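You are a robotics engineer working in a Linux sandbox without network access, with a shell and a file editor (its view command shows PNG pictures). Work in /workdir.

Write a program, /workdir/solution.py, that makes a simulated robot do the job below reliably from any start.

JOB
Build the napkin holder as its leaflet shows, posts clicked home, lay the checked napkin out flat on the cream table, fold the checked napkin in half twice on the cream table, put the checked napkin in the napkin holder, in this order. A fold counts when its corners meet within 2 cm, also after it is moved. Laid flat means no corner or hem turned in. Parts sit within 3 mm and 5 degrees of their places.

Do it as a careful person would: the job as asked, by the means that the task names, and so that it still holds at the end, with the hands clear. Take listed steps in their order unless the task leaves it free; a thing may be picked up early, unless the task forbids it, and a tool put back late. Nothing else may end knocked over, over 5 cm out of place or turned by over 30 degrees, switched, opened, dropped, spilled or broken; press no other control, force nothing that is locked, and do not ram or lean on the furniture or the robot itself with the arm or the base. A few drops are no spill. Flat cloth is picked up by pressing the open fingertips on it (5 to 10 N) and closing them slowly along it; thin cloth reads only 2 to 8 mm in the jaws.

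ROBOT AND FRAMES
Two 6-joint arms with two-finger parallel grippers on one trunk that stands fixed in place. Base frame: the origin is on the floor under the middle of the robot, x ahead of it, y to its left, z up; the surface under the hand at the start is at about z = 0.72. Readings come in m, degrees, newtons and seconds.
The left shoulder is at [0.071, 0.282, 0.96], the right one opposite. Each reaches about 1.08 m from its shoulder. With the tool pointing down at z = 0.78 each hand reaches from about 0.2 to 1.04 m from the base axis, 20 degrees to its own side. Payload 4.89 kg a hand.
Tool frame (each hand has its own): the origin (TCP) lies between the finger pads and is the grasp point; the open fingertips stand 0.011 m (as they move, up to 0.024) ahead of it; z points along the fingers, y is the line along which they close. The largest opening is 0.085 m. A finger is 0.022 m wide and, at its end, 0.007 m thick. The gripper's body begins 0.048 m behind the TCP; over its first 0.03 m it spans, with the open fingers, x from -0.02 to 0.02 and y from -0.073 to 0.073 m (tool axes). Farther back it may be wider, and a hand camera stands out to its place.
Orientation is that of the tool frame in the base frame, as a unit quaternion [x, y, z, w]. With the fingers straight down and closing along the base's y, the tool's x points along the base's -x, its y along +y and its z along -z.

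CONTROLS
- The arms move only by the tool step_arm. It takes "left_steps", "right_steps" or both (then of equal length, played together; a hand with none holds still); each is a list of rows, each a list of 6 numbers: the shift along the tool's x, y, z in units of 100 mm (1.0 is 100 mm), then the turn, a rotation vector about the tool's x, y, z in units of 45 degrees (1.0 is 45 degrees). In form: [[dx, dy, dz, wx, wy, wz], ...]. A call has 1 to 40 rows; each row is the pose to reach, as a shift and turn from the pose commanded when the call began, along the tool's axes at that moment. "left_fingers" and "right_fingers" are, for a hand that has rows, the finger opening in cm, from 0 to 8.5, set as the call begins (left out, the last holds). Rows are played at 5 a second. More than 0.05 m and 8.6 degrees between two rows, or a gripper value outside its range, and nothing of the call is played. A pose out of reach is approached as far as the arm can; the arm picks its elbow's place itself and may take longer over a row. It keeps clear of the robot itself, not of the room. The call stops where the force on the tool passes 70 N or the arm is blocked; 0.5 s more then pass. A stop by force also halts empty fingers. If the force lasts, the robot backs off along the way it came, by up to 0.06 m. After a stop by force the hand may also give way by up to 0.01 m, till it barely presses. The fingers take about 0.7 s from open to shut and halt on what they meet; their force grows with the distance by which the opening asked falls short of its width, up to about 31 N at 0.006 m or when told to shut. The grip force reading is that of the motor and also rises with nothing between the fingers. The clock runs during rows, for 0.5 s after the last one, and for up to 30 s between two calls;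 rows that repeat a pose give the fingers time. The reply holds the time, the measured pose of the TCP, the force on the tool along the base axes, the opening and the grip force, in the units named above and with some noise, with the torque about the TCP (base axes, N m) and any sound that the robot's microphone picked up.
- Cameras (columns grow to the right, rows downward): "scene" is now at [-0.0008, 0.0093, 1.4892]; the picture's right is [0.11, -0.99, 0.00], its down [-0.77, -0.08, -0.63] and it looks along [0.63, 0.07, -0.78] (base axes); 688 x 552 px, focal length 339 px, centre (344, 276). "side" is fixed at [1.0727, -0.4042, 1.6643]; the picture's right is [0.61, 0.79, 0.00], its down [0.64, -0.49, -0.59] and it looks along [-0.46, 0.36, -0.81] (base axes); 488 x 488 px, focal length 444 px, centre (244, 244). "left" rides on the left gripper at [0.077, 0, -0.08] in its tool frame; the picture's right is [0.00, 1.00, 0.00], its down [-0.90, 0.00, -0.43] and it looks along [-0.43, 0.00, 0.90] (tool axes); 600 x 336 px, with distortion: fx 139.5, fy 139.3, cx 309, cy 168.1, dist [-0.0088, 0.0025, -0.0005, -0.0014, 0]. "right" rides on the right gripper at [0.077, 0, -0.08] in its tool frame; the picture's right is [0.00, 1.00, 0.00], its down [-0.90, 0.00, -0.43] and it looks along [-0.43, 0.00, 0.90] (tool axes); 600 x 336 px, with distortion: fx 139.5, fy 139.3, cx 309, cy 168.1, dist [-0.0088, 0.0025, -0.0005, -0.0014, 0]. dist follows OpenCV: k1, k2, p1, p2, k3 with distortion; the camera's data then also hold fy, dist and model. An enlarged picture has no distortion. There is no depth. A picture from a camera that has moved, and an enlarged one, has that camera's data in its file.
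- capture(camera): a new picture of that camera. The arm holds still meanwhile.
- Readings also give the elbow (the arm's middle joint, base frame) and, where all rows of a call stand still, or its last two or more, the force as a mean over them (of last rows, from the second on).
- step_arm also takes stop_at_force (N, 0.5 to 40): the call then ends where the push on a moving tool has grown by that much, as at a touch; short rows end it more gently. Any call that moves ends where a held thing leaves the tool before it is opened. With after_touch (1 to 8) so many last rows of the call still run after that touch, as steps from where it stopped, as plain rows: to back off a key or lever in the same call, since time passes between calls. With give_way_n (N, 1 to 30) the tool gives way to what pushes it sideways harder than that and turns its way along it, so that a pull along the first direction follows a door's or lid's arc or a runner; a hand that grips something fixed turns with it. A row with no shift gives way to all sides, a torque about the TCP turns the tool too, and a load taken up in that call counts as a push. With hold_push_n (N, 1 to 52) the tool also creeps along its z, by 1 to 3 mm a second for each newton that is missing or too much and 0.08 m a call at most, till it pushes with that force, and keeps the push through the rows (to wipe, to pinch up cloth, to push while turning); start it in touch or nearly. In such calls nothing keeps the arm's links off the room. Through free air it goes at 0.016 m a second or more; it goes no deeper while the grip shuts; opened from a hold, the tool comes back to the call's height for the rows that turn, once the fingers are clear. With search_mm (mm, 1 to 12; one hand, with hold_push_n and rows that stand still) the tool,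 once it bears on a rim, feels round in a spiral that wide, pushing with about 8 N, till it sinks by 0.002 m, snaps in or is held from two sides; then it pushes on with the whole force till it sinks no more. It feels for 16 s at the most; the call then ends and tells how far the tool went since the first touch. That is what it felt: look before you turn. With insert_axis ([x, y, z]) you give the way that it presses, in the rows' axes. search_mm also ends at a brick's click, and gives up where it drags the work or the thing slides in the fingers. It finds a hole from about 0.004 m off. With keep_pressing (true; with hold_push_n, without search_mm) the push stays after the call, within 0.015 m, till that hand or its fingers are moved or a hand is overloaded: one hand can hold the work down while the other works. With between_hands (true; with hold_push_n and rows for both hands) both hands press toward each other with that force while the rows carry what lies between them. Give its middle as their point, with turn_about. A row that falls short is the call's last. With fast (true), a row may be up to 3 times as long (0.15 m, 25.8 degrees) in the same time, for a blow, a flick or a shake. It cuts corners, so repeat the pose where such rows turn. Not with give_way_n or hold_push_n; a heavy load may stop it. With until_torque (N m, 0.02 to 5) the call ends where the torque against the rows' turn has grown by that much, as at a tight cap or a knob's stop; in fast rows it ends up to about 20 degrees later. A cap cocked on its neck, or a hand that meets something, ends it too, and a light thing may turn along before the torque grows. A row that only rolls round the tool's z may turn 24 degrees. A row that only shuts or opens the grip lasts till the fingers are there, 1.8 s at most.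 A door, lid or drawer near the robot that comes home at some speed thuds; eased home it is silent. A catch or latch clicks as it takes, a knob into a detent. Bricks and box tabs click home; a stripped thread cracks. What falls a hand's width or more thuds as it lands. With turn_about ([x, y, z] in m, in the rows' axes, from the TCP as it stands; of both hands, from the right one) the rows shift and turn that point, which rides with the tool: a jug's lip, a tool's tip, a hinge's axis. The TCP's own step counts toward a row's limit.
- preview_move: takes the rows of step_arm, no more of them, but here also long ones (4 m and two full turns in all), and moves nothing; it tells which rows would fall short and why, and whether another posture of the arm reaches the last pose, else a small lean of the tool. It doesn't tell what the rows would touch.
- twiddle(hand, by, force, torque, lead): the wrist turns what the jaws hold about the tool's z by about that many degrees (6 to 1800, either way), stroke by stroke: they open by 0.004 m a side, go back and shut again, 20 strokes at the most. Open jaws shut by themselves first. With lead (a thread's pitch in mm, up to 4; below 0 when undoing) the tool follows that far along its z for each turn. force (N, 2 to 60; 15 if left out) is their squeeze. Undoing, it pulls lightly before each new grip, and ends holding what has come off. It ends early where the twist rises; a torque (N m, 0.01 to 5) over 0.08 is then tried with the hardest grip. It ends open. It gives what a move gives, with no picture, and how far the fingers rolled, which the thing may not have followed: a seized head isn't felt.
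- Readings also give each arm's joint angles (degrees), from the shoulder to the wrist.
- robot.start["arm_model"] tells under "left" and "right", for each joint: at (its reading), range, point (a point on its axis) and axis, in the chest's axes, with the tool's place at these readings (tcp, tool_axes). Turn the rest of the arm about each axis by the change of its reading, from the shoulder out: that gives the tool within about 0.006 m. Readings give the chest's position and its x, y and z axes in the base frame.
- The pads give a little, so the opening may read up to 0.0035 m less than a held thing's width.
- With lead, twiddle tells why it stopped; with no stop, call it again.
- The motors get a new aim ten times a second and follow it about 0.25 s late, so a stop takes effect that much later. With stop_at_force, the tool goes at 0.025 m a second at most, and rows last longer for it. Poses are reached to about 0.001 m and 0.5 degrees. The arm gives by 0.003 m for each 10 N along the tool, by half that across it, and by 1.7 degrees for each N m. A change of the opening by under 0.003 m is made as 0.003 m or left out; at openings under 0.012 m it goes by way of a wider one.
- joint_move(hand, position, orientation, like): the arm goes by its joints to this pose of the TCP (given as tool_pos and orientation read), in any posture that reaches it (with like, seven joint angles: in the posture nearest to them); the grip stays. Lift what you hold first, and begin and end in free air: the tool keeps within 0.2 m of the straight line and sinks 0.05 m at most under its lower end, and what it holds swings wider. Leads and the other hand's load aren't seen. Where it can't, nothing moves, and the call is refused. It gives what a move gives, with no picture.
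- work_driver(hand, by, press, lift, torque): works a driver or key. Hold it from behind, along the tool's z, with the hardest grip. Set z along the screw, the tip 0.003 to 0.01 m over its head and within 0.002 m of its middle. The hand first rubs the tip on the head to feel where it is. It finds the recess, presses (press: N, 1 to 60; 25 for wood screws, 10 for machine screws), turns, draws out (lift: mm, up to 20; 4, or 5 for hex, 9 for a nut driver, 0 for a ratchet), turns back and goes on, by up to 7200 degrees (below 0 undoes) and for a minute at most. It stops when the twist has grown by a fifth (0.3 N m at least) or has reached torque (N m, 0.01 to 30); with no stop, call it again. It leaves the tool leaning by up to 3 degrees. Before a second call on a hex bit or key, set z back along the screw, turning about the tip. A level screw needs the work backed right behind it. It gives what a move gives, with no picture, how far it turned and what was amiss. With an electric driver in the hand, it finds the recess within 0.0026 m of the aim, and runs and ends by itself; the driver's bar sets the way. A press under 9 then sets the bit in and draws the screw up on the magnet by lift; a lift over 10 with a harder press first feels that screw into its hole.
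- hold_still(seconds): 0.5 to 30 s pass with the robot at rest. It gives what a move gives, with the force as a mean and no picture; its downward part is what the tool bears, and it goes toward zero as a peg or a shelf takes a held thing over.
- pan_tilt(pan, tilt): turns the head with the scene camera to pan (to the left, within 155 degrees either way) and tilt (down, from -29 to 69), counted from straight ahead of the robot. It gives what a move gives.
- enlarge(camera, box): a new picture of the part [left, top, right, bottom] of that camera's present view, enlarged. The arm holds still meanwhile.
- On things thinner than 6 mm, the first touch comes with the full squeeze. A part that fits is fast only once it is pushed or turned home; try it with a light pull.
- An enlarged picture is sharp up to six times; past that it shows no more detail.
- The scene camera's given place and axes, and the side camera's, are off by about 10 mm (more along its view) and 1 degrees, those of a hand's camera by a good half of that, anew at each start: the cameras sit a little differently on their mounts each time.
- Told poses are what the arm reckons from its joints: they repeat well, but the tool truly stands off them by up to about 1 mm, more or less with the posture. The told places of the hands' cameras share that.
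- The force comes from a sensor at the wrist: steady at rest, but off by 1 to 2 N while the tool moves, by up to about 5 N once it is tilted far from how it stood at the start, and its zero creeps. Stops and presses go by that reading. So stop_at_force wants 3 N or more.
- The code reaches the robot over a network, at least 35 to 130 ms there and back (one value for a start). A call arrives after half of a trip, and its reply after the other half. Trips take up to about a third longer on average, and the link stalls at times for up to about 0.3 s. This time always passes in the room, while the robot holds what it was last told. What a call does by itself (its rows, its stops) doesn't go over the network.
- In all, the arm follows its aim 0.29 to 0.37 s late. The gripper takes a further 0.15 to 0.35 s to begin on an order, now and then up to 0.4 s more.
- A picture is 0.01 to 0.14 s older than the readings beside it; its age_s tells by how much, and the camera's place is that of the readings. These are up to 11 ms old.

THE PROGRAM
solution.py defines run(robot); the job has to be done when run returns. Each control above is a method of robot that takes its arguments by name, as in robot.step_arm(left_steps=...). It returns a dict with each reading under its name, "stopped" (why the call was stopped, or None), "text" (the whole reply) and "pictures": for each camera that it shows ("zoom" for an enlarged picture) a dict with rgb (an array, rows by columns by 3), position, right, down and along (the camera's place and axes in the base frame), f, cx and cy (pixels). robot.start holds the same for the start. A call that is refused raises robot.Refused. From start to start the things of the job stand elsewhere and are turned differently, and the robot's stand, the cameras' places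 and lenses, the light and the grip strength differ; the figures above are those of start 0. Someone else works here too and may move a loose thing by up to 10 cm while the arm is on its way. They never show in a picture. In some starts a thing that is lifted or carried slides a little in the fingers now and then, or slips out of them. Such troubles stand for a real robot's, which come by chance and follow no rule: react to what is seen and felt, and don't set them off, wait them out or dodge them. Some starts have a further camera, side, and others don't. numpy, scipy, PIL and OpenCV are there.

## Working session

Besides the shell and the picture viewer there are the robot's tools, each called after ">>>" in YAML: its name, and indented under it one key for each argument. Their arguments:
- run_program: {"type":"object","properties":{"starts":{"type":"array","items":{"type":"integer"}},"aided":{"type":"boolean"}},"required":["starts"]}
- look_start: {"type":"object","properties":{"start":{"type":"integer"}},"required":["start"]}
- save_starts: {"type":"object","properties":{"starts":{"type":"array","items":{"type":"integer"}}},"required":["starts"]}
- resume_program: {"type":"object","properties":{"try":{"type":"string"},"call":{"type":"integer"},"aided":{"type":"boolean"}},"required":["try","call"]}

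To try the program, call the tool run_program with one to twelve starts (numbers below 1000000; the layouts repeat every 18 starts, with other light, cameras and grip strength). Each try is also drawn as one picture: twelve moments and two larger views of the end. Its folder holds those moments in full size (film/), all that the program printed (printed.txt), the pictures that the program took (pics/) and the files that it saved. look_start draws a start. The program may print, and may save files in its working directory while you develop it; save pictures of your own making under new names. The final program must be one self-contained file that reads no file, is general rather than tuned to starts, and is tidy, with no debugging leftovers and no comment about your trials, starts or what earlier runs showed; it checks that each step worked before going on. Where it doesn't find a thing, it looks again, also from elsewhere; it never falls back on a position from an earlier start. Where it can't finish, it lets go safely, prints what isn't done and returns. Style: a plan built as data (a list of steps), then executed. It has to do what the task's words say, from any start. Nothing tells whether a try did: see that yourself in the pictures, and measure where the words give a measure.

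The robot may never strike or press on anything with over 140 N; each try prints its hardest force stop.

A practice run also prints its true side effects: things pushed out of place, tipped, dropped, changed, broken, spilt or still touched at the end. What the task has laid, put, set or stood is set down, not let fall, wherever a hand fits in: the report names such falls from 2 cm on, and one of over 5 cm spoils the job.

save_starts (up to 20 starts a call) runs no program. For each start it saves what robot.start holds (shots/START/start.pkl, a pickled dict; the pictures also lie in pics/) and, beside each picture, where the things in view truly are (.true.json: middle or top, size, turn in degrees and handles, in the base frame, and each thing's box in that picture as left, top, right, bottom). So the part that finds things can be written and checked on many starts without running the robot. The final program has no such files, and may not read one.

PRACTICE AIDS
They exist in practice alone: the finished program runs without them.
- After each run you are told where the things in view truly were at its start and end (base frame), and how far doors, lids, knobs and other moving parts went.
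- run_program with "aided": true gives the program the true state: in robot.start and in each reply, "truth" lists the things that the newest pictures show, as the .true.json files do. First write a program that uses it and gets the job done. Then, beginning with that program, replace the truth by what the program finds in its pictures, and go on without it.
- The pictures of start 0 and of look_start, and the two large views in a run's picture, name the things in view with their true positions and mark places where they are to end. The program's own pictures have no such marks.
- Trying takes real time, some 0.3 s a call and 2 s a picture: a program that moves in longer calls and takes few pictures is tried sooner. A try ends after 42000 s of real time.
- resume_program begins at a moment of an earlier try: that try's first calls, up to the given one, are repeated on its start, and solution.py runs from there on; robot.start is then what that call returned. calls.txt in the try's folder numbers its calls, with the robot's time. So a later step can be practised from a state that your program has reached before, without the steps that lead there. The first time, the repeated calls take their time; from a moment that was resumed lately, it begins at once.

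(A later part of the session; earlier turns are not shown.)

View /workdir/tmp/out.png

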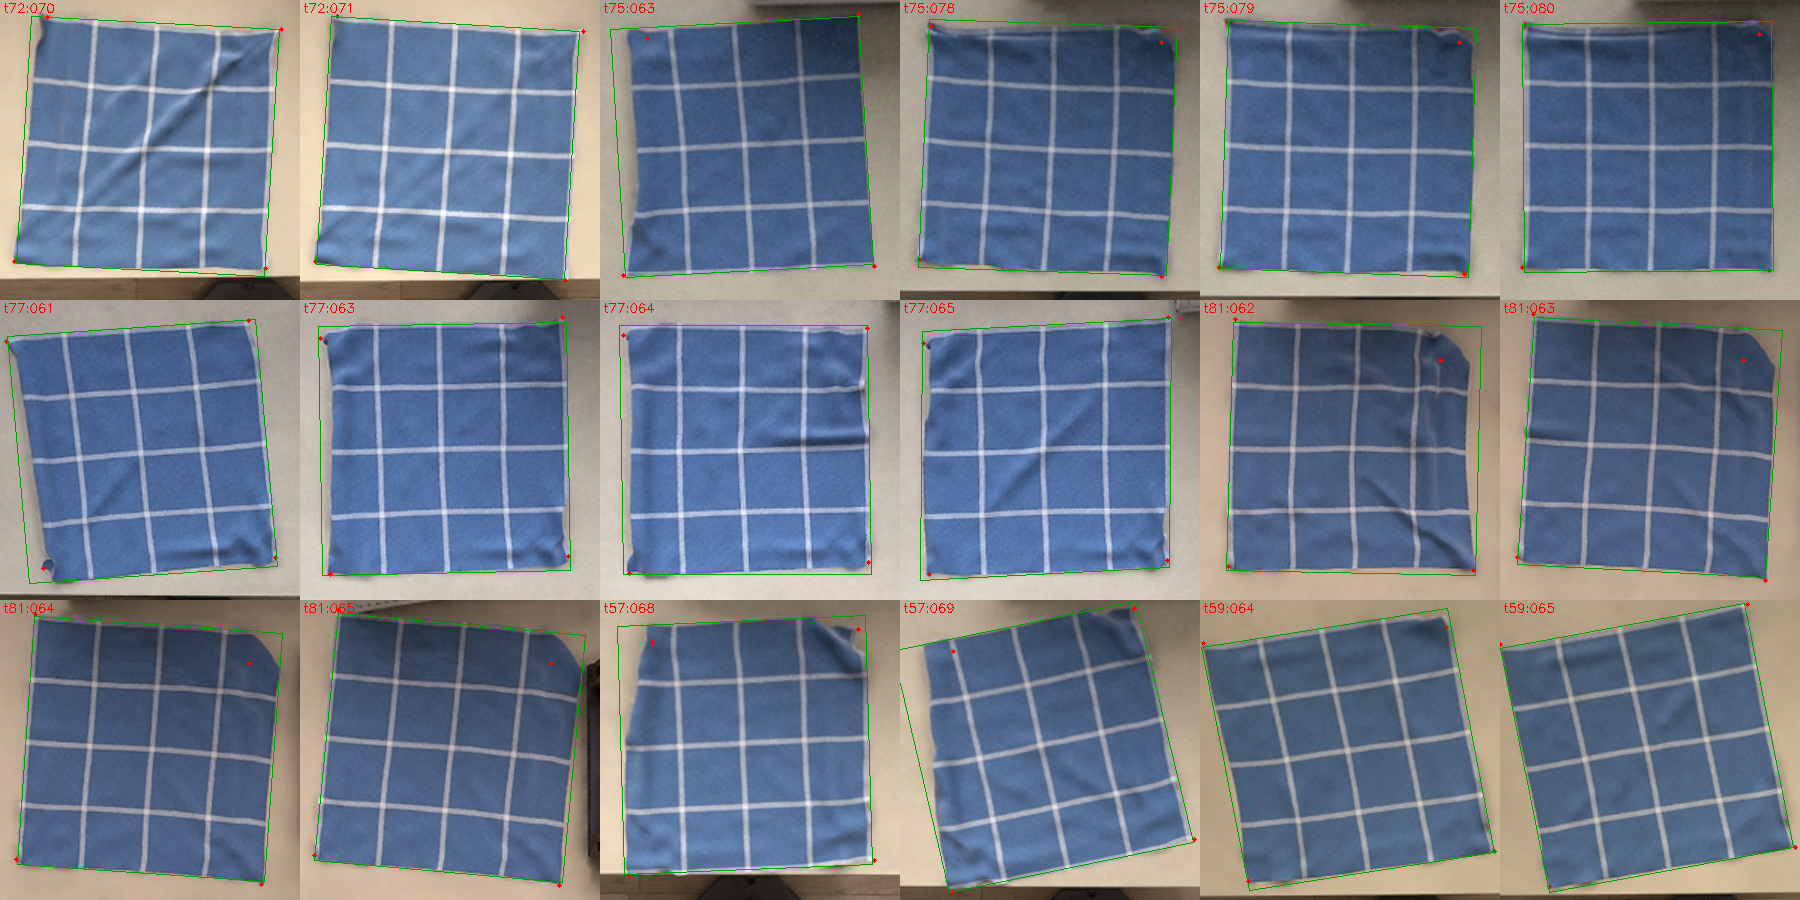

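```bash
cd /workdir; wc -l src/*.py; cat src/core.py src/eye.py
```

```text
   289 src/bench.py
   513 src/build.py
    74 src/cl0.py
    52 src/cl1.py
   542 src/cloth.py
   239 src/core.py
    50 src/d1.py
   114 src/dev.py
    82 src/dev0.py
    21 src/e1.py
    24 src/e10.py
    18 src/e11.py
    19 src/e12.py
    40 src/e13.py
    37 src/e14.py
    27 src/e15.py
    42 src/e16.py
    38 src/e17.py
    42 src/e18.py
    31 src/e19.py
    16 src/e2.py
    48 src/e20.py
    16 src/e21.py
    79 src/e22.py
     5 src/e23.py
    59 src/e24.py
    98 src/e25.py
   102 src/e26.py
    12 src/e27.py
    80 src/e28.py
     8 src/e29.py
    26 src/e3.py
    17 src/e4.py
    19 src/e5.py
    14 src/e6.py
    36 src/e7.py
    35 src/e8.py
    17 src/e9.py
    72 src/eye.py
    92 src/face.py
   158 src/find.py
   156 src/fit.py
   258 src/flat.py
   214 src/fold.py
   241 src/hands.py
    14 src/m1.py
    14 src/m2.py
    66 src/main.py
   126 src/outline.py
    75 src/page.py
    78 src/room.py
    34 src/rs.py
  4579 total
import collections
import functools
import itertools
import re

import cv2
import numpy as np
from scipy import ndimage, optimize
from scipy.spatial.transform import Rotation

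HANDS = ("left", "right")
SIDES = {"left": 1, "right": -1}
TABLE = 0.72
AHEAD, LEFT, UP = np.eye(3)
DOWN = np.diag([-1.0, 1.0, -1.0])
TIP = 0.024


class Trouble(Exception):
    """A step did not work out."""


# ---------------------------------------------------------------- geometry

def other(hand):
    return HANDS[hand == "left"]


def vec(*values):
    return np.array(values, float)


def norm(v):
    return float(np.linalg.norm(v))


def unit(v):
    return np.asarray(v, float) / max(norm(v), 1e-12)


def at_height(p, z):
    return vec(p[0], p[1], z)


def heading(v):
    return float(np.degrees(np.arctan2(v[1], v[0])))


def direction(degrees):
    return vec(np.cos(np.radians(degrees)), np.sin(np.radians(degrees)), 0)


def wrap(degrees, period=360.0):
    return (degrees + period / 2) % period - period / 2


def rotation(rotvec):
    return cv2.Rodrigues(np.asarray(rotvec, float))[0]


def turn(axis, degrees):
    return rotation(unit(axis) * np.radians(degrees))


def pose(position, axes=None):
    frame = np.eye(4)
    frame[:3, 3] = position
    if axes is not None:
        frame[:3, :3] = axes
    return frame


def shifted(frame, shift):
    return pose(frame[:3, 3] + shift, frame[:3, :3])


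def apply(frame, points):
    return np.asarray(points) @ frame[:3, :3].T + frame[:3, 3]


def facing(yaw, tilt=0.0, lean=0.0):
    """Tool axes: fingers down and the camera's back towards `yaw`; `tilt` swings the fingertips
    forward about the closing line, `lean` swings them to the left."""
    return turn(UP, yaw) @ turn((1, 0, 0), lean) @ turn((0, 1, 0), -tilt) @ DOWN


def swing_and_yaw(axes):
    pivot = np.cross(-UP, axes[:, 2])
    swing = unit(pivot) * np.arctan2(norm(pivot), -axes[2, 2])
    return swing, heading(-(rotation(-swing) @ axes)[:, 0])


# ---------------------------------------------------------------- the arms

class Arm:
    """Closed-form inverse kinematics of one arm, elbow up, from the robot's own arm model."""

    def __init__(self, name, start):
        model = start["arm_model"][name]
        points = np.array(model["point"]) + start["chest position"]
        across = unit(model["axis"][1])
        flat = [p - across * (p @ across) for p in points]
        self.mirror = vec(1, -1 if name == "left" else 1, 1)
        self.root = points[0]
        self.upper, self.fore = norm(flat[3] - flat[1]), norm(flat[4] - flat[3])
        self.side = abs((points[5] - points[0]) @ across)
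        self.wrist = abs((points[6] - points[5]) @ unit(model["axis"][5]))
        self.hand = abs((np.array(model["tcp"]) - model["point"][5]) @ unit(model["axis"][6]))
        self.limits = np.delete(np.array(model["range"]), 2, 0)

    def solve(self, frame):
        """Joint angles and the places of shoulder, elbow, forearm's end and two wrist joints."""
        x, z = frame[:3, 0] * self.mirror, frame[:3, 2] * self.mirror
        centre = (frame[:3, 3] - self.root) * self.mirror - z * self.hand
        if np.hypot(*centre[:2]) < self.side + 0.05:
            return None
        pan = heading(centre) - np.degrees(np.arcsin(self.side / np.hypot(*centre[:2])))
        out, across = direction(pan), direction(pan + 90)
        link = unit(np.cross(z, across))
        end = centre - link * self.wrist - across * self.side
        bend = (end @ end - self.upper ** 2 - self.fore ** 2) / (2 * self.upper * self.fore)
        if abs(bend) >= 1:
            return None
        elbow = np.arccos(bend)
        lift = np.arctan2(end @ out, end[2]) - np.arctan2(self.fore * np.sin(elbow), self.upper + self.fore * bend)
        pitch = np.degrees(lift + elbow) - wrap(np.degrees(np.arctan2(link @ out, link[2])) - 90)
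        roll = np.degrees(np.arctan2(np.cross(x, link) @ z, -x @ link))
        angles = vec(pan, np.degrees(lift), np.degrees(elbow), pitch, np.degrees(np.arccos(z @ across)), roll)
        knee = self.upper * (out * np.sin(lift) + UP * np.cos(lift))
        places = np.array([across * self.side, knee, end, end + across * self.side, centre])
        return angles, places * self.mirror + self.root

    def margin(self, frame):
        """Degrees left to the nearest joint limit or singular posture; below 0 if out of reach."""
        solution = self.solve(frame)
        if solution is None:
            return -90.0
        q = solution[0]
        return float(min((q - self.limits[:, 0]).min(), (self.limits[:, 1] - q).min(),
                         q[2] - 10, q[4] - 20, 160 - q[4]))

    def yaw(self, frame):
        """The tool's yaw, counted so that a straight change of it keeps the last joint in range."""
        yaw = swing_and_yaw(frame[:3, :3])[1]
        solution = self.solve(frame)
        rough = heading(frame[:3, 3] - self.root) if solution is None else \
            (solution[0][0] - solution[0][5]) * self.mirror[1]
        return rough + wrap(yaw - rough)

    def line(self, begin, end):
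        """The pose as a function of the share of the way, and the turn in degrees."""
        swings = [swing_and_yaw(f[:3, :3])[0] for f in (begin, end)]
        yaws = [self.yaw(f) for f in (begin, end)]

        def between(s):
            axes = rotation(swings[0] + s * (swings[1] - swings[0])) @ facing(yaws[0] + s * (yaws[1] - yaws[0]))
            return pose(begin[:3, 3] + s * (end[:3, 3] - begin[:3, 3]), axes)

        stops = [between(s)[:3, :3] for s in np.linspace(0, 1, 5)]
        return between, 4 * max(np.degrees(Rotation.from_matrix(a.T @ b).magnitude())
                                for a, b in zip(stops, stops[1:]))


class Rig:
    """The robot's calls, in poses of the base frame."""

    def __init__(self, robot):
        self.robot = robot
        self.state, self.snaps = dict(robot.start), 0
        self.arms = {hand: Arm(hand, robot.start) for hand in HANDS}

    def call(self, name, **arguments):
        reply = getattr(self.robot, name)(**arguments)
        self.state.update(reply)
        self.snaps += bool(re.search(r"heard:.*(snap|click)", reply["text"]))
        return reply

    def tool(self, hand):
        return pose(self.state[hand + "_tool_pos"], Rotation.from_quat(self.state[hand + "_orientation"]).as_matrix())

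    def place(self, hand):
        return np.array(self.state[hand + "_tool_pos"])

    def force(self, hand):
        return np.array(self.state[hand + "_ft_force"])

    def opening(self, hand):
        return self.state[hand + "_opening"]

    def rows(self, paths, speed):
        """Cut the hands' paths, which have equally many stops, into rows that they play together."""
        rows = {hand: [] for hand in paths}
        last = {hand: self.tool(hand) for hand in paths}
        for stops in zip(*paths.values()):
            goal = dict(zip(paths, stops))
            lines = {hand: self.arms[hand].line(last[hand], goal[hand]) for hand in paths}
            count = max(max(norm(goal[h][:3, 3] - last[h][:3, 3]) * 5 / speed, lines[h][1] / 8.2) for h in paths)
            count = max(1, int(np.ceil(count - 0.02)))
            for hand in paths:
                rows[hand] += [lines[hand][0](k / count) for k in range(1, count + 1)]
            last = goal
        return rows

    def follow(self, paths, speed=0.24, fingers=None, rest=0, **options):
        """Move along straight pieces at `speed` (m/s); `fingers` is an opening in m."""
        rows = self.rows(paths, speed)
        rows = {hand: frames + frames[-1:] * rest for hand, frames in rows.items()}
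        origin = {hand: self.tool(hand) for hand in paths}
        for first in range(0, len(next(iter(rows.values()))), 40):
            arguments = dict(options)
            for hand, frames in rows.items():
                steps = [np.linalg.inv(origin[hand]) @ frame for frame in frames[first:first + 40]]
                arguments[hand + "_steps"] = [
                    np.r_[s[:3, 3] * 10, Rotation.from_matrix(s[:3, :3]).as_rotvec() * 4 / np.pi].tolist()
                    for s in steps]
                origin[hand] = origin[hand] @ steps[-1]
                if fingers is not None:
                    arguments[hand + "_fingers"] = 100 * float(fingers)
            reply = self.call("step_arm", **arguments)
            # Cloth that only brushes off a finger ends a call too; the opening tells afterwards what is still held.
            parted = re.search(r"row (\d+).*left the tool", reply["stopped"] or "")
            if parted:
                return self.follow({hand: frames[first + int(parted[1]) - 1:] for hand, frames in rows.items()}, speed, fingers, **options)
            if reply["stopped"]:
                break
        return reply

    def move(self, hand, *stops, **options):
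        return self.follow({hand: stops}, **options)

    def nudge(self, hand, shift, **options):
        return self.move(hand, shifted(self.tool(hand), shift), **options)

    def stay(self, hands, rows=2, fingers=None, **options):
        for hand in [hands] if isinstance(hands, str) else hands:
            options[hand + "_steps"] = [[0.0] * 6] * rows
            if fingers is not None:
                options[hand + "_fingers"] = 100 * float(fingers)
        return self.call("step_arm", **options)


# ---------------------------------------------------------------- pictures

class View:
    """An undistorted picture; `frame` holds the camera's place and its right, down and along axes."""

    def __init__(self, picture, trim=np.eye(4), white=None):
        self.rgb, self.white = picture["rgb"], white
        self.told = camera_frame(picture)
        self.frame = self.told @ trim
        self.f, self.centre = picture["f"], vec(picture["cx"], picture["cy"]) - 0.5
        self.logs = np.log(cv2.GaussianBlur(self.rgb.astype(np.float32), (0, 0), 0.7) + 12)
        self.fingers = []

    @property
    def place(self):
        return self.frame[:3, 3]

    def project(self, points):
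        local = (np.asarray(points) - self.place) @ self.frame[:3, :3]
        return self.centre + self.f * local[..., :2] / np.maximum(local[..., 2:], 1e-4)

    def scale(self, points):
        """Pixels to the metre at these points."""
        return self.f / np.maximum((points - self.place) @ self.frame[:3, 2], 0.02)

    def sample(self, pixels, image=None):
        """Colours at the pixels; NaN outside the picture."""
        image = self.rgb.astype(np.float32) if image is None else image
        grid = pixels.astype(np.float32).reshape(len(pixels), -1, 2)
        colours = cv2.remap(image, grid, None, cv2.INTER_LINEAR, borderValue=(np.nan,) * 3)
        return colours.reshape(pixels.shape[:-1] + image.shape[2:])


def camera_frame(picture):
    axes = np.column_stack([picture["right"], picture["down"], picture["along"]])
    return pose(picture["position"], Rotation.from_matrix(axes).as_matrix())


class Eye:
    """The camera on one hand; `trim` corrects its told place and `white` is the table's tint in it."""

    def __init__(self, rig, hand):
        self.rig, self.hand = rig, hand
        self.lens = View(rig.robot.start["pictures"][hand])
        self.mount = np.linalg.inv(rig.tool(hand)) @ self.lens.told
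        self.trim, self.white = np.eye(4), None

    def look(self, points=None):
        """An enlarged picture that takes in the points as far as it can, or else the whole view."""
        tool, size = self.rig.tool(self.hand), vec(*self.lens.rgb.shape[1::-1])
        low, high = vec(0, 0), size
        if points is not None:
            self.lens.frame = tool @ self.mount @ self.trim
            pixels = self.lens.project(points).clip(0, size)
            low, high = pixels.min(0), pixels.max(0)
        half = np.maximum((high - low) / 2, 24)
        middle = ((low + high) / 2).clip(half, size - half)
        box = np.r_[np.floor(middle - half), np.ceil(middle + half)].astype(int).tolist()
        picture = self.rig.call("enlarge", camera=self.hand, box=box)["pictures"]["zoom"]
        # The camera's place is reckoned from the tool's reading, so that the two can't disagree.
        place = self.rig.place(self.hand) + camera_frame(picture)[:3, :3] @ self.mount[:3, :3].T @ self.mount[:3, 3]
        view = View({**picture, "position": place}, self.trim, self.white)
        view.fingers = [(fingers_shape(round(self.rig.opening(self.hand), 3)), tool)]
        if self.white is None:
            view.white = self.white = table_white(view)
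        return view

    def aim(self, target, distance, axes, slope=0.2):
        """The tool pose with these axes whose camera sees the target, at that slope towards the fingers."""
        return pose(target - axes @ (unit((-slope, 0, 1)) * distance + self.mount[:3, 3]), axes)
```

```bash
cd /workdir; cat src/outline.py src/bench.py
```

```text
# ---------------------------------------------------------------- the napkin's outline

SIDE, CHECK, BLUR = 0.331, 0.083, 0.0035
Tip = collections.namedtuple("Tip", "place out angle")


class Outline:
    """The napkin as it lies, seen from above: `mask` and `stripes` are maps on the plan."""

    def __init__(self, plan, mask, stripes):
        contours, _ = cv2.findContours(mask.astype(np.uint8), cv2.RETR_EXTERNAL, cv2.CHAIN_APPROX_NONE)
        rim = ndimage.gaussian_filter1d(plan.places(max(contours, key=len)[:, 0, ::-1]), 1.0, axis=0, mode="wrap")
        along = np.cumsum(np.linalg.norm(rim - np.roll(rim, 1, 0), axis=1))
        self.rim = np.column_stack([np.interp(np.arange(along[0], along[-1], 0.002), along, v) for v in rim.T])
        self.plan, self.mask, self.stripes = plan, mask, stripes & mask
        self.middle = plan.places(np.argwhere(mask).mean(0))
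        self.share = mask.sum() * plan.cell ** 2 / SIDE ** 2
        self.depths = (ndimage.distance_transform_edt(mask) - ndimage.distance_transform_edt(~mask)) * plan.cell

    def depth(self, points):
        """How far the points lie inside the outline."""
        return ndimage.map_coordinates(self.depths, self.plan.cells(np.atleast_2d(points)).T, order=1, mode="nearest")

    def edge(self, point, way):
        """Where the cloth ends on the way from the point."""
        ray = point + np.outer(np.arange(0, SIDE, 0.001), unit(way))
        return ray[np.argmax(self.depth(ray) < 0)] - unit(way) * BLUR

    def tip(self, way):
        """The outline's farthest point that way, the way in which it points and its angle."""
        place, cloth = self.rim[np.argmax(self.rim @ way)], self.plan.places(np.argwhere(self.mask))
        near = cloth[np.linalg.norm(cloth - place, axis=1) < 0.06]
        out = unit(place - near.mean(0))
        return Tip(place - out * BLUR, out, len(near) * self.plan.cell ** 2 / (np.pi * 0.06 ** 2) * 360)

    def top_corner(self, tip, reach=0.07):
        """The top layer's corner near that tip, told by the two stripes that cross one check from it, or None."""
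        places = Plan(tip.place, reach, 0.002).grid().reshape(-1, 3)
        places = places[(np.linalg.norm(places - tip.place, axis=1) < reach) & (self.depth(places) > -0.018)]
        stripes, run, fits = ndimage.gaussian_filter(self.stripes.astype(float), 1.5), np.arange(0.012, 0.145, 0.004), []
        for angle, skew in itertools.product(range(-27, 28, 3), (-4, -2, 0, 2, 4)):
            a, b = (direction(heading(-tip.out) + angle + side * (45 + skew)) for side in (1, -1))
            lines = places[:, None, None] + np.array([CHECK * a + np.outer(run, b), CHECK * b + np.outer(run, a)])
            scores = np.sqrt(ndimage.map_coordinates(stripes, np.moveaxis(self.plan.cells(lines), -1, 0), order=1).mean(2).prod(1))
            fits.append((scores.max(), Tip(at_height(places[scores.argmax()], tip.place[2]), -unit(a + b), 90 + 2 * skew)))
        score, corner = max(fits, key=lambda fit: fit[0])
        return corner, score

    def band(self, angle):
        """The middle of the napkin along that heading if its hems ran across it, and how well the stripes agree."""
        normal = direction(angle)
        rim = (self.rim - self.middle) @ normal
        stripes = (self.plan.places(np.argwhere(self.stripes)) - self.middle) @ normal
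        spare = (SIDE - np.ptp(rim)) / 2
        middles = (rim.max() + rim.min()) / 2 + np.linspace(-1, 1, 41) * max(spare, 0)

        def near(values, line):
            return np.exp(-((values - middles[:, None] - line) / 0.005) ** 2).sum(1)

        scores = sum(near(stripes, k * CHECK) for k in (-1, 0, 1)) + sum(near(rim, k * SIDE / 2) for k in (-1, 1))
        return scores.max() * ramp(spare, -0.02, -0.003), angle, middles[scores.argmax()]

    def corners(self):
        """Where the four corners would be, in turn, if nothing were turned in."""
        first = max(self.band(angle) for angle in np.arange(0, 180, 1.5))
        first = max(self.band(first[1] + angle) for angle in np.arange(-1, 1.1, 0.5))
        second = max(self.band(first[1] + 90 + angle) for angle in np.arange(-8, 8.1, 0.5))
        normals = np.array([direction(first[1]), direction(second[1]), UP])
        return np.array([self.middle + np.linalg.solve(normals, (first[2] + a * SIDE / 2, second[2] + b * SIDE / 2, 0))
                         for a, b in ((1, 1), (-1, 1), (-1, -1), (1, -1))])

    def gaps(self):
        """Points along the hems' proper places, corners first, as (distance from the cloth, point, way out)."""
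        centre, found = self.corners.mean(0), []
        for share, (corner, following) in itertools.product(np.arange(8) / 8, zip(self.corners, np.roll(self.corners, -1, 0))):
            point = corner + share * (following - corner)
            out = unit((corner + following) / 2 - centre) if share else unit(corner - centre)
            nearest = self.rim[np.linalg.norm(self.rim - point, axis=1).argmin()]
            found.append((-self.depth(point)[0], point, unit(out * 0.008 + point - nearest)))
        return found

    @property
    def flat(self):
        return self.share > 0.95 and max(gap for gap, _, _ in self.gaps()) < 0.012

    def box(self):
        """The middle of the smallest rectangle around the outline and its two sides as vectors, the longer first."""
        corners = self.plan.places(cv2.boxPoints(cv2.minAreaRect(self.plan.cells(self.rim).astype(np.float32))))
        return corners.mean(0), *sorted((corners[1] - corners[0], corners[2] - corners[1]), key=norm, reverse=True)

    def measures(self, length, width):
        """Is it a rectangle of about that size?"""
        _, long, short = self.box()
        return (-0.022 < norm(long) - length < 0.02 and -0.022 < norm(short) - width < 0.02
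                and self.share * SIDE ** 2 > 0.85 * norm(long) * norm(short))


def blueness(view, points):
    """How much bluer than the table the points look; NaN where they are out of the picture or behind the fingers."""
    red, _, blue = untinted(view)
    rays = (points - view.place) @ view.fingers[0][1][:3, :3]
    return np.where(-rays[..., 0] < 0.65 * rays[..., 2], view.sample(view.project(points), blue - red), np.nan)


def trace(view, middle, allowed, height=TABLE):
    """The napkin's outline, or None, and whether all of it shows. `allowed` tells at which points it may lie."""
    plan = Plan(middle, 0.45, 0.002, height + 0.003)
    places = plan.grid()
    blue = blueness(view, places)
    shown = np.isfinite(blue)
    blue = np.where(shown & allowed(places), blue, 0)
    core = ndimage.binary_opening(blue > 0.42, iterations=2)
    labels, count = ndimage.label(ndimage.binary_dilation(core, iterations=5))
    if not count:
        return None, False
    near = labels == 1 + ndimage.sum(core, labels, range(1, count + 1)).argmax()
    mask = ndimage.binary_fill_holes(ndimage.binary_closing(near & (blue > 0.15), iterations=2))
    mask = ndimage.binary_opening(mask)
    if mask.sum() * plan.cell ** 2 < 0.004:
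        return None, False
    red = plan.draw(view, view.logs[..., 0])
    stripes = cv2.morphologyEx(np.nan_to_num(red), cv2.MORPH_TOPHAT, np.ones((7, 7))) > 0.25
    return Outline(plan, mask, stripes), bool(ndimage.binary_erosion(shown, iterations=3)[mask].all())


# ---------------------------------------------------------------- the work place and the ways through it

def block(middle, half, axes=None):
    return pose(middle, axes), np.asarray(half, float)


def block_of(shape, frame):
    return frame @ pose(shape.middle), shape.half


def room_around(balls, blocks):
    """The least distance between balls, rows of (middle, radius), and blocks."""
    frames, halves = np.array([b[0] for b in blocks]), np.array([b[1] for b in blocks])
    beyond = np.abs((balls[:, :3] - frames[:, None, :3, 3]) @ frames[:, :3, :3]) - halves[:, None]
    return float((np.linalg.norm(np.maximum(beyond, 0), axis=2) + np.minimum(beyond.max(2), 0) - balls[:, 3]).min())


@functools.cache
def hand_balls(opening):
    """Balls that fill the hand and its camera; the larger ones are oversized to keep them farther off."""
    tip, y = tip_reach(opening), opening / 2
    half = [(x, y + 0.0035, tip - z, 0.0035) for x in (-0.008, 0, 0.008) for z in (0.003, 0.011)]
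    half += [(x, y + 0.007, tip - z, 0.007) for x in (-0.004, 0.004) for z in (0.021, 0.033)]
    half += [(0, y + 0.016, tip - 0.052, 0.016), (0, 0.045 + opening / 8, -0.064, 0.024), (0, 0.015, -0.068, 0.024)]
    middle = [(0, 0, -0.105, 0.048), (0, 0, -0.15, 0.052), (0, 0, -0.2, 0.055), (0.083, 0, -0.09, 0.027)]
    return np.array(half + [(x, -y, z, r) for x, y, z, r in half] + middle)


class Part:
    def __init__(self, shape, frame):
        self.shape, self.frame = shape, frame

    @property
    def place(self):
        return self.frame[:3, 3]


class Load:
    """A part in a hand: `frame` is its frame in the tool's, `origin` where it was taken from."""

    def __init__(self, part, hand, grip, place):
        self.shape, self.origin, self.hand, self.grip = part.shape, part.frame, hand, grip
        self.frame = pose(place * (1, 0, 1), grip.frame[:3, :3].T)

    def tool(self, frame):
        """The tool pose that puts the part in that frame."""
        return frame @ np.linalg.inv(self.frame)


class Bench:
    """What is known of the table and the things on it; moves the hands past them."""

    def __init__(self, robot):
        self.rig = Rig(robot)
        self.eyes = {hand: Eye(self.rig, hand) for hand in HANDS}
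        self.holder = self.table = self.heap = self.load = None
        self.back, self.back_end = 2.0, 2.0
        self.spot = self.napkin = self.seen = self.trail = None
        self.folds, self.spoilt = 0, []
        self.fitted, self.loose, self.clicked = {}, [], set()

    def things(self, skip=None):
        """The plate and the parts, as (shape, frame)."""
        if self.holder is None:
            return []
        return ([(PLATE, self.holder)] + [(shape, self.holder @ SEATS[seat]) for seat, shape in self.fitted.items()]
                + [(part.shape, part.frame) for part in self.loose if part is not skip])

    def fixtures(self):
        """The table, the robot's stand and trunk, and whatever stands behind the work and beside the table."""
        lean = turn((0, 1, 0), 30)
        blocks = [block((1, 0, TABLE - 1), (2, 2, 1)), block((-0.1, 0, 0.4), (0.28, 0.7, 0.4)), block((-0.2, 0, 0.5), (0.25, 0.06, 1)),
                  block(vec(self.back, self.back_end - 2, TABLE) + lean[:, 0], (1, 2, 0.33), lean)]
        if self.table is not None:
            (near, _, _), (far, left, _) = self.table.min(0), self.table.max(0)
            blocks += [block((near + 1, left + 1.12, TABLE), (1, 1, 0.2)), block((far + 1.01, 0, TABLE + 1.11), (1, 3, 1))]
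        return blocks

    def blocks(self, skip=None):
        """All that the hands have to miss: the fixtures and the things."""
        blocks = self.fixtures()
        blocks += [block_of(SLAB if shape is PLATE else shape, frame) for shape, frame in self.things(skip)]
        if self.holder is not None:
            blocks += [(self.holder @ pose(peg), vec(0.004, 0.004, 0.009)) for peg in PEGS]
        return blocks + ([] if self.heap is None else [self.heap])

    def carries(self, hand):
        return self.load is not None and self.load.hand == hand

    def room(self, hand, tool, opening, blocks, loaded=False):
        """The least distance of hand and wrist from the blocks; below 0 also where the arm can't take the pose."""
        arm = self.rig.arms[hand]
        if arm.margin(tool) < 4:
            return -1.0
        balls = hand_balls(round(opening, 3)).copy()
        if loaded and self.carries(hand):
            balls = np.r_[balls, np.insert(apply(self.load.frame, self.load.shape.hull), 3, 0.009, axis=1)]
        balls[:, :3] = apply(tool, balls[:, :3])
        other_arm = block(arm.root * (1, -1, 1) + (0.09, 0, 0.24), (0.13, 0.14, 0.35))
        return room_around(np.r_[balls, np.c_[arm.solve(tool)[1][2:], np.full(3, 0.075)]], blocks + [other_arm])

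    def passable(self, hand, stops, blocks):
        for begin, end in zip(stops, stops[1:]):
            between, angle = self.rig.arms[hand].line(begin, end)
            count = 2 + int(max(norm(end[:3, 3] - begin[:3, 3]) / 0.025, angle / 8))
            if min(self.room(hand, between(k / count), 0.06, blocks, True) for k in range(1, count)) < 0:
                return False
        return True

    def ways(self, hand, here, goal):
        """The stops between two poses, by ever higher ways; a part is carried low where it can be."""
        arm = self.rig.arms[hand]
        if self.carries(hand):
            yield [here, shifted(goal, UP * (here - goal)[2, 3])]
            yield [here, goal]
        for height in (0.83, 0.92, 1.05):
            first, last = (shifted(frame, UP * max(0, height - frame[2, 3])) for frame in (here, goal))
            yield [first, last]
            out = direction(heading((first + last)[:3, 3] - 2 * arm.root))
            yield [first, pose(at_height(arm.root + out * 0.5, height + 0.05), facing((arm.yaw(first) + arm.yaw(last)) / 2)), last]

    def travel(self, hand, goal, fingers=None, speed=0.24):
        """Up, across and down to the goal, by the lowest way that is free."""
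        here, blocks = self.rig.tool(hand), self.blocks()
        stops = next((stops for stops in self.ways(hand, here, goal) if self.passable(hand, stops, blocks)), None)
        if stops is None:
            raise Trouble(f"no free way for the {hand} hand")
        stops = [b for a, b in zip([here] + stops, stops + [goal]) if not np.allclose(a, b)]
        reply = self.rig.move(hand, *stops or [goal], fingers=fingers, speed=speed)
        if reply["stopped"] or norm(self.rig.place(hand) - goal[:3, 3]) > 0.01:
            raise Trouble(f"the {hand} hand did not get there: {reply['stopped']}")

    def park(self, hand):
        spot = vec(0.33, SIDES[hand] * 0.75, 1.08)
        if norm(self.rig.place(hand) - spot) > 0.05:
            self.travel(hand, pose(spot, facing(SIDES[hand] * 20)))

    def take_over(self, hand):
        """Get the other arm out of this one's way."""
        self.park(other(hand))

    def viewpoint(self, hand, target, distance, yaw=0.0):
        """A pose from which the hand's camera sees the target from as straight above as the arm allows."""
        out, blocks = heading(target - self.rig.arms[hand].root), self.blocks()
        for lean in (-10, 0, 10, 20, 30, 40, 50):
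            tool = self.eyes[hand].aim(target, distance, turn(direction(out - 90), lean) @ facing(yaw))
            if self.room(hand, tool, 0.085, blocks) > 0.02:
                return tool
        return None

    def view(self, hand, points, distance, yaw=0.0):
        """Go and look at the points from above."""
        tool = self.viewpoint(hand, np.mean(points, axis=0), distance, yaw)
        if tool is None:
            raise Trouble(f"the {hand} hand's camera can't get there")
        self.take_over(hand)
        self.travel(hand, tool, fingers=0.085)
        return self.eyes[hand].look(points)

    def nearer_hand(self, place):
        return min(HANDS, key=lambda hand: abs(norm(at_height(place - self.rig.arms[hand].root, 0)) - 0.5))

    def supports(self, middle, half, cell):
        """Points of a grid about `middle` on the table or on the plate."""
        places = Plan(middle, half, cell).grid().reshape(-1, 3)
        places = places[inside(self.table, places) > -0.01]
        on_plate = np.abs(apply(np.linalg.inv(self.holder), places)[:, :2]).max(1) < SLAB.half[0]
        places[on_plate, 2] = self.holder[2, 3]
        return places


def apart(bench, tools):
    """The least distance between the two hands and arms in these poses."""
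    balls, own = [], hand_balls(0.06)
    for hand, tool in tools.items():
        joints = bench.rig.arms[hand].solve(tool)[1]
        links = np.linspace(joints[:-1], joints[1:], 5).reshape(-1, 3)
        balls.append(np.r_[np.c_[apply(tool, own[:, :3]), own[:, 3]], np.c_[links, np.full(len(links), 0.072)]])
    first, second = balls[0][:, None], balls[1]
    return (np.linalg.norm((first - second)[..., :3], axis=2) - (first + second)[..., 3]).min()


def touching(point, axes, opening=0.0):
    """The tool pose whose fingertips stand over the point, with their lowest edge at its height."""
    drop = 0.011 * abs(axes[2, 0]) + (opening / 2 + 0.007) * abs(axes[2, 1])
    return pose(point + UP * drop - axes[:, 2] * tip_reach(opening), axes)


def area(middle, half, height=0.05):
    """The corners of a box that stands on the table."""
    return at_height(middle, TABLE + height / 2) + SIGNS * (half, half, height / 2)


# ---------------------------------------------------------------- grips and regrips

SEATS = {("post", k): pose(PEGS[k] + UP * POST.half[2]) for k in range(4)}
SEATS |= {("slat", k): pose((PEGS[k] + PEGS[(k + 1) % 4]) / 2 + UP * 0.028, turn(UP, 90 * k)) for k in range(4)}
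LEFT_SLAT, NEAR_SLAT, RIGHT_SLAT, FAR_SLAT = (("slat", k) for k in range(4))
SYMMETRIES = {POST: [pose((0, 0, 0), turn(UP, 90 * k)) for k in range(4)],
              SLAT: [np.diag([a, b, a * b, 1.0]) for a in (1, -1) for b in (1, -1)]}


class Grip:
    """A tool pose in a part's frame, as deep as the fingertips can go and stay within the part's outline."""

    def __init__(self, shape, closing, angle, shift=0.0, spare=0.003):
        y = np.eye(3)[closing]
        z = turn(y, angle) @ np.eye(3)[3 - closing]
        x, point = np.cross(y, z), vec(shift, 0, 0)
        ahead = np.abs(z) > 0.1
        depth = ((shape.half - spare - point * np.sign(z) - 0.011 * np.abs(x))[ahead] / np.abs(z[ahead])).min()
        self.frame = pose(point + z * (min(depth, 0.018) - TIP), np.column_stack([x, y, z]))
        self.width, self.centred = 2 * shape.half[closing], shift == 0
        self.cost = 12 * abs(shift) + 40 * (spare - 0.003)
        ends = apply(np.linalg.inv(self.frame), shape.corners) - (0.077, 0, -0.08)
        self.cost += 0.6 * (np.degrees(np.arctan2(ends[:, 0], ends[:, 2])).max() > 21)


GRIPS = {POST: [Grip(POST, 1, quarter + angle) for quarter in (0, 90, 180, 270) for angle in (0, 20, 33, 45, 57, 70)],
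         SLAT: [Grip(SLAT, 1, angle, shift, spare) for angle in (-40, -20, 0, 20, 40)
                for shift in (0, -0.03, 0.03, -0.06, 0.06) for spare in (0.006, 0.016)]
         + [Grip(SLAT, 2, angle, shift) for angle in (-20, 0, 20) for shift in (0, -0.03, 0.03, -0.06, 0.06)]}
PLAY = 0.011


def backed(tool, shape):
    """Where a hand waits and looks before it goes to that pose."""
    return shifted(tool, UP * (0.04 if shape is POST else 0.06) - tool[:3, 2] * 0.05)


def holds(bench, shape, frame, blocks, hands=HANDS, slant=0.3):
    """The ways to hold a part in that frame, closing about level: (hand, grip) -> (cost, tool pose)."""
    found = {}
    for symmetry, grip in itertools.product(SYMMETRIES[shape], GRIPS[shape]):
        tool = frame @ symmetry @ grip.frame
        if abs(tool[2, 1]) > slant or tool[2, 2] > -0.5:
            continue
        for hand in hands:
            arm, opening = bench.rig.arms[hand], grip.width + PLAY
            margin = arm.margin(shifted(tool, UP * 0.1))
            if margin < 6 or bench.room(hand, tool, opening, blocks) < 0.001 or arm.margin(backed(tool, shape)) < 6:
                continue
            cost = (grip.cost + 1 + tool[2, 2] + max(0, 25 - margin) / 25 + 0.3 * (hand == "left")
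                    + max(0, 0.012 - bench.room(hand, tool, opening, blocks[1:])) * 80)
            if cost < found.get((hand, grip), (np.inf,))[0]:
                found[hand, grip] = cost, tool
    return found


def best_leg(first, second):
    """The cheapest way to hold a part at both ends of a carry, as (cost, hand, grip, pick pose, put pose)."""
    legs = [(1 + first[key][0] + second[key][0], *key, first[key][1], second[key][1]) for key in first if key in second]
    return min(legs, key=lambda leg: leg[0], default=(np.inf,) + (None,) * 4)


def rests(bench, part, blocks):
    """Free frames in which the part could be put down for a new grip."""
    reach, plate = norm(part.shape.half) + 0.03, len(bench.fixtures())
    free = [place for place in bench.supports(bench.holder[:3, 3], 0.5, 0.05)
            if inside(bench.table, place) > reach and room_around(np.r_[place + UP * (reach + 0.002), reach][None], blocks) > 0
            and room_around(np.r_[place + UP * 0.013, reach][None], blocks[1:plate] + blocks[plate + 1:]) > 0
            and abs(np.abs(apply(np.linalg.inv(bench.holder), place)[:2]).max() - SLAB.half[0]) > reach]
    spots = []
    for place in sorted(free, key=lambda place: norm(place - part.place) + norm(place - bench.holder[:3, 3])):
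        if len(spots) < 5 and all(norm(place - spot) > 0.12 for spot in spots):
            spots.append(place)
    kinds = [(np.eye(3), yaw) for yaw in range(0, 90 if part.shape is POST else 180, 30)]
    kinds += [(LYING, yaw) for yaw in range(0, 360, 30) if part.shape is POST]
    return [resting(part.shape, turn(UP, yaw) @ axes, spot) for spot in spots for axes, yaw in kinds]


def route(bench, part, goal):
    """The cheapest way to get the part to the goal, with up to two regrips: its cost, its first leg and
    whether that leg ends at the goal."""
    blocks = bench.blocks(skip=part)
    start, end = holds(bench, part.shape, part.frame, blocks), holds(bench, part.shape, goal, blocks)
    direct = best_leg(start, end)
    options = [(direct[0], direct, True)]
    if start and end and direct[0] > 4:
        stops = [holds(bench, part.shape, frame, blocks) for frame in rests(bench, part, blocks)]
        lasts = [best_leg(stop, end)[0] for stop in stops]
        for stop, last in zip(stops, lasts):
            first = best_leg(start, stop)
            if first[0] < np.inf:
                last = min([last] + [best_leg(stop, later)[0] + more for later, more in zip(stops, lasts) if more < last])
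                options.append((first[0] + last, first, False))
    return min(options, key=lambda option: option[0])
```

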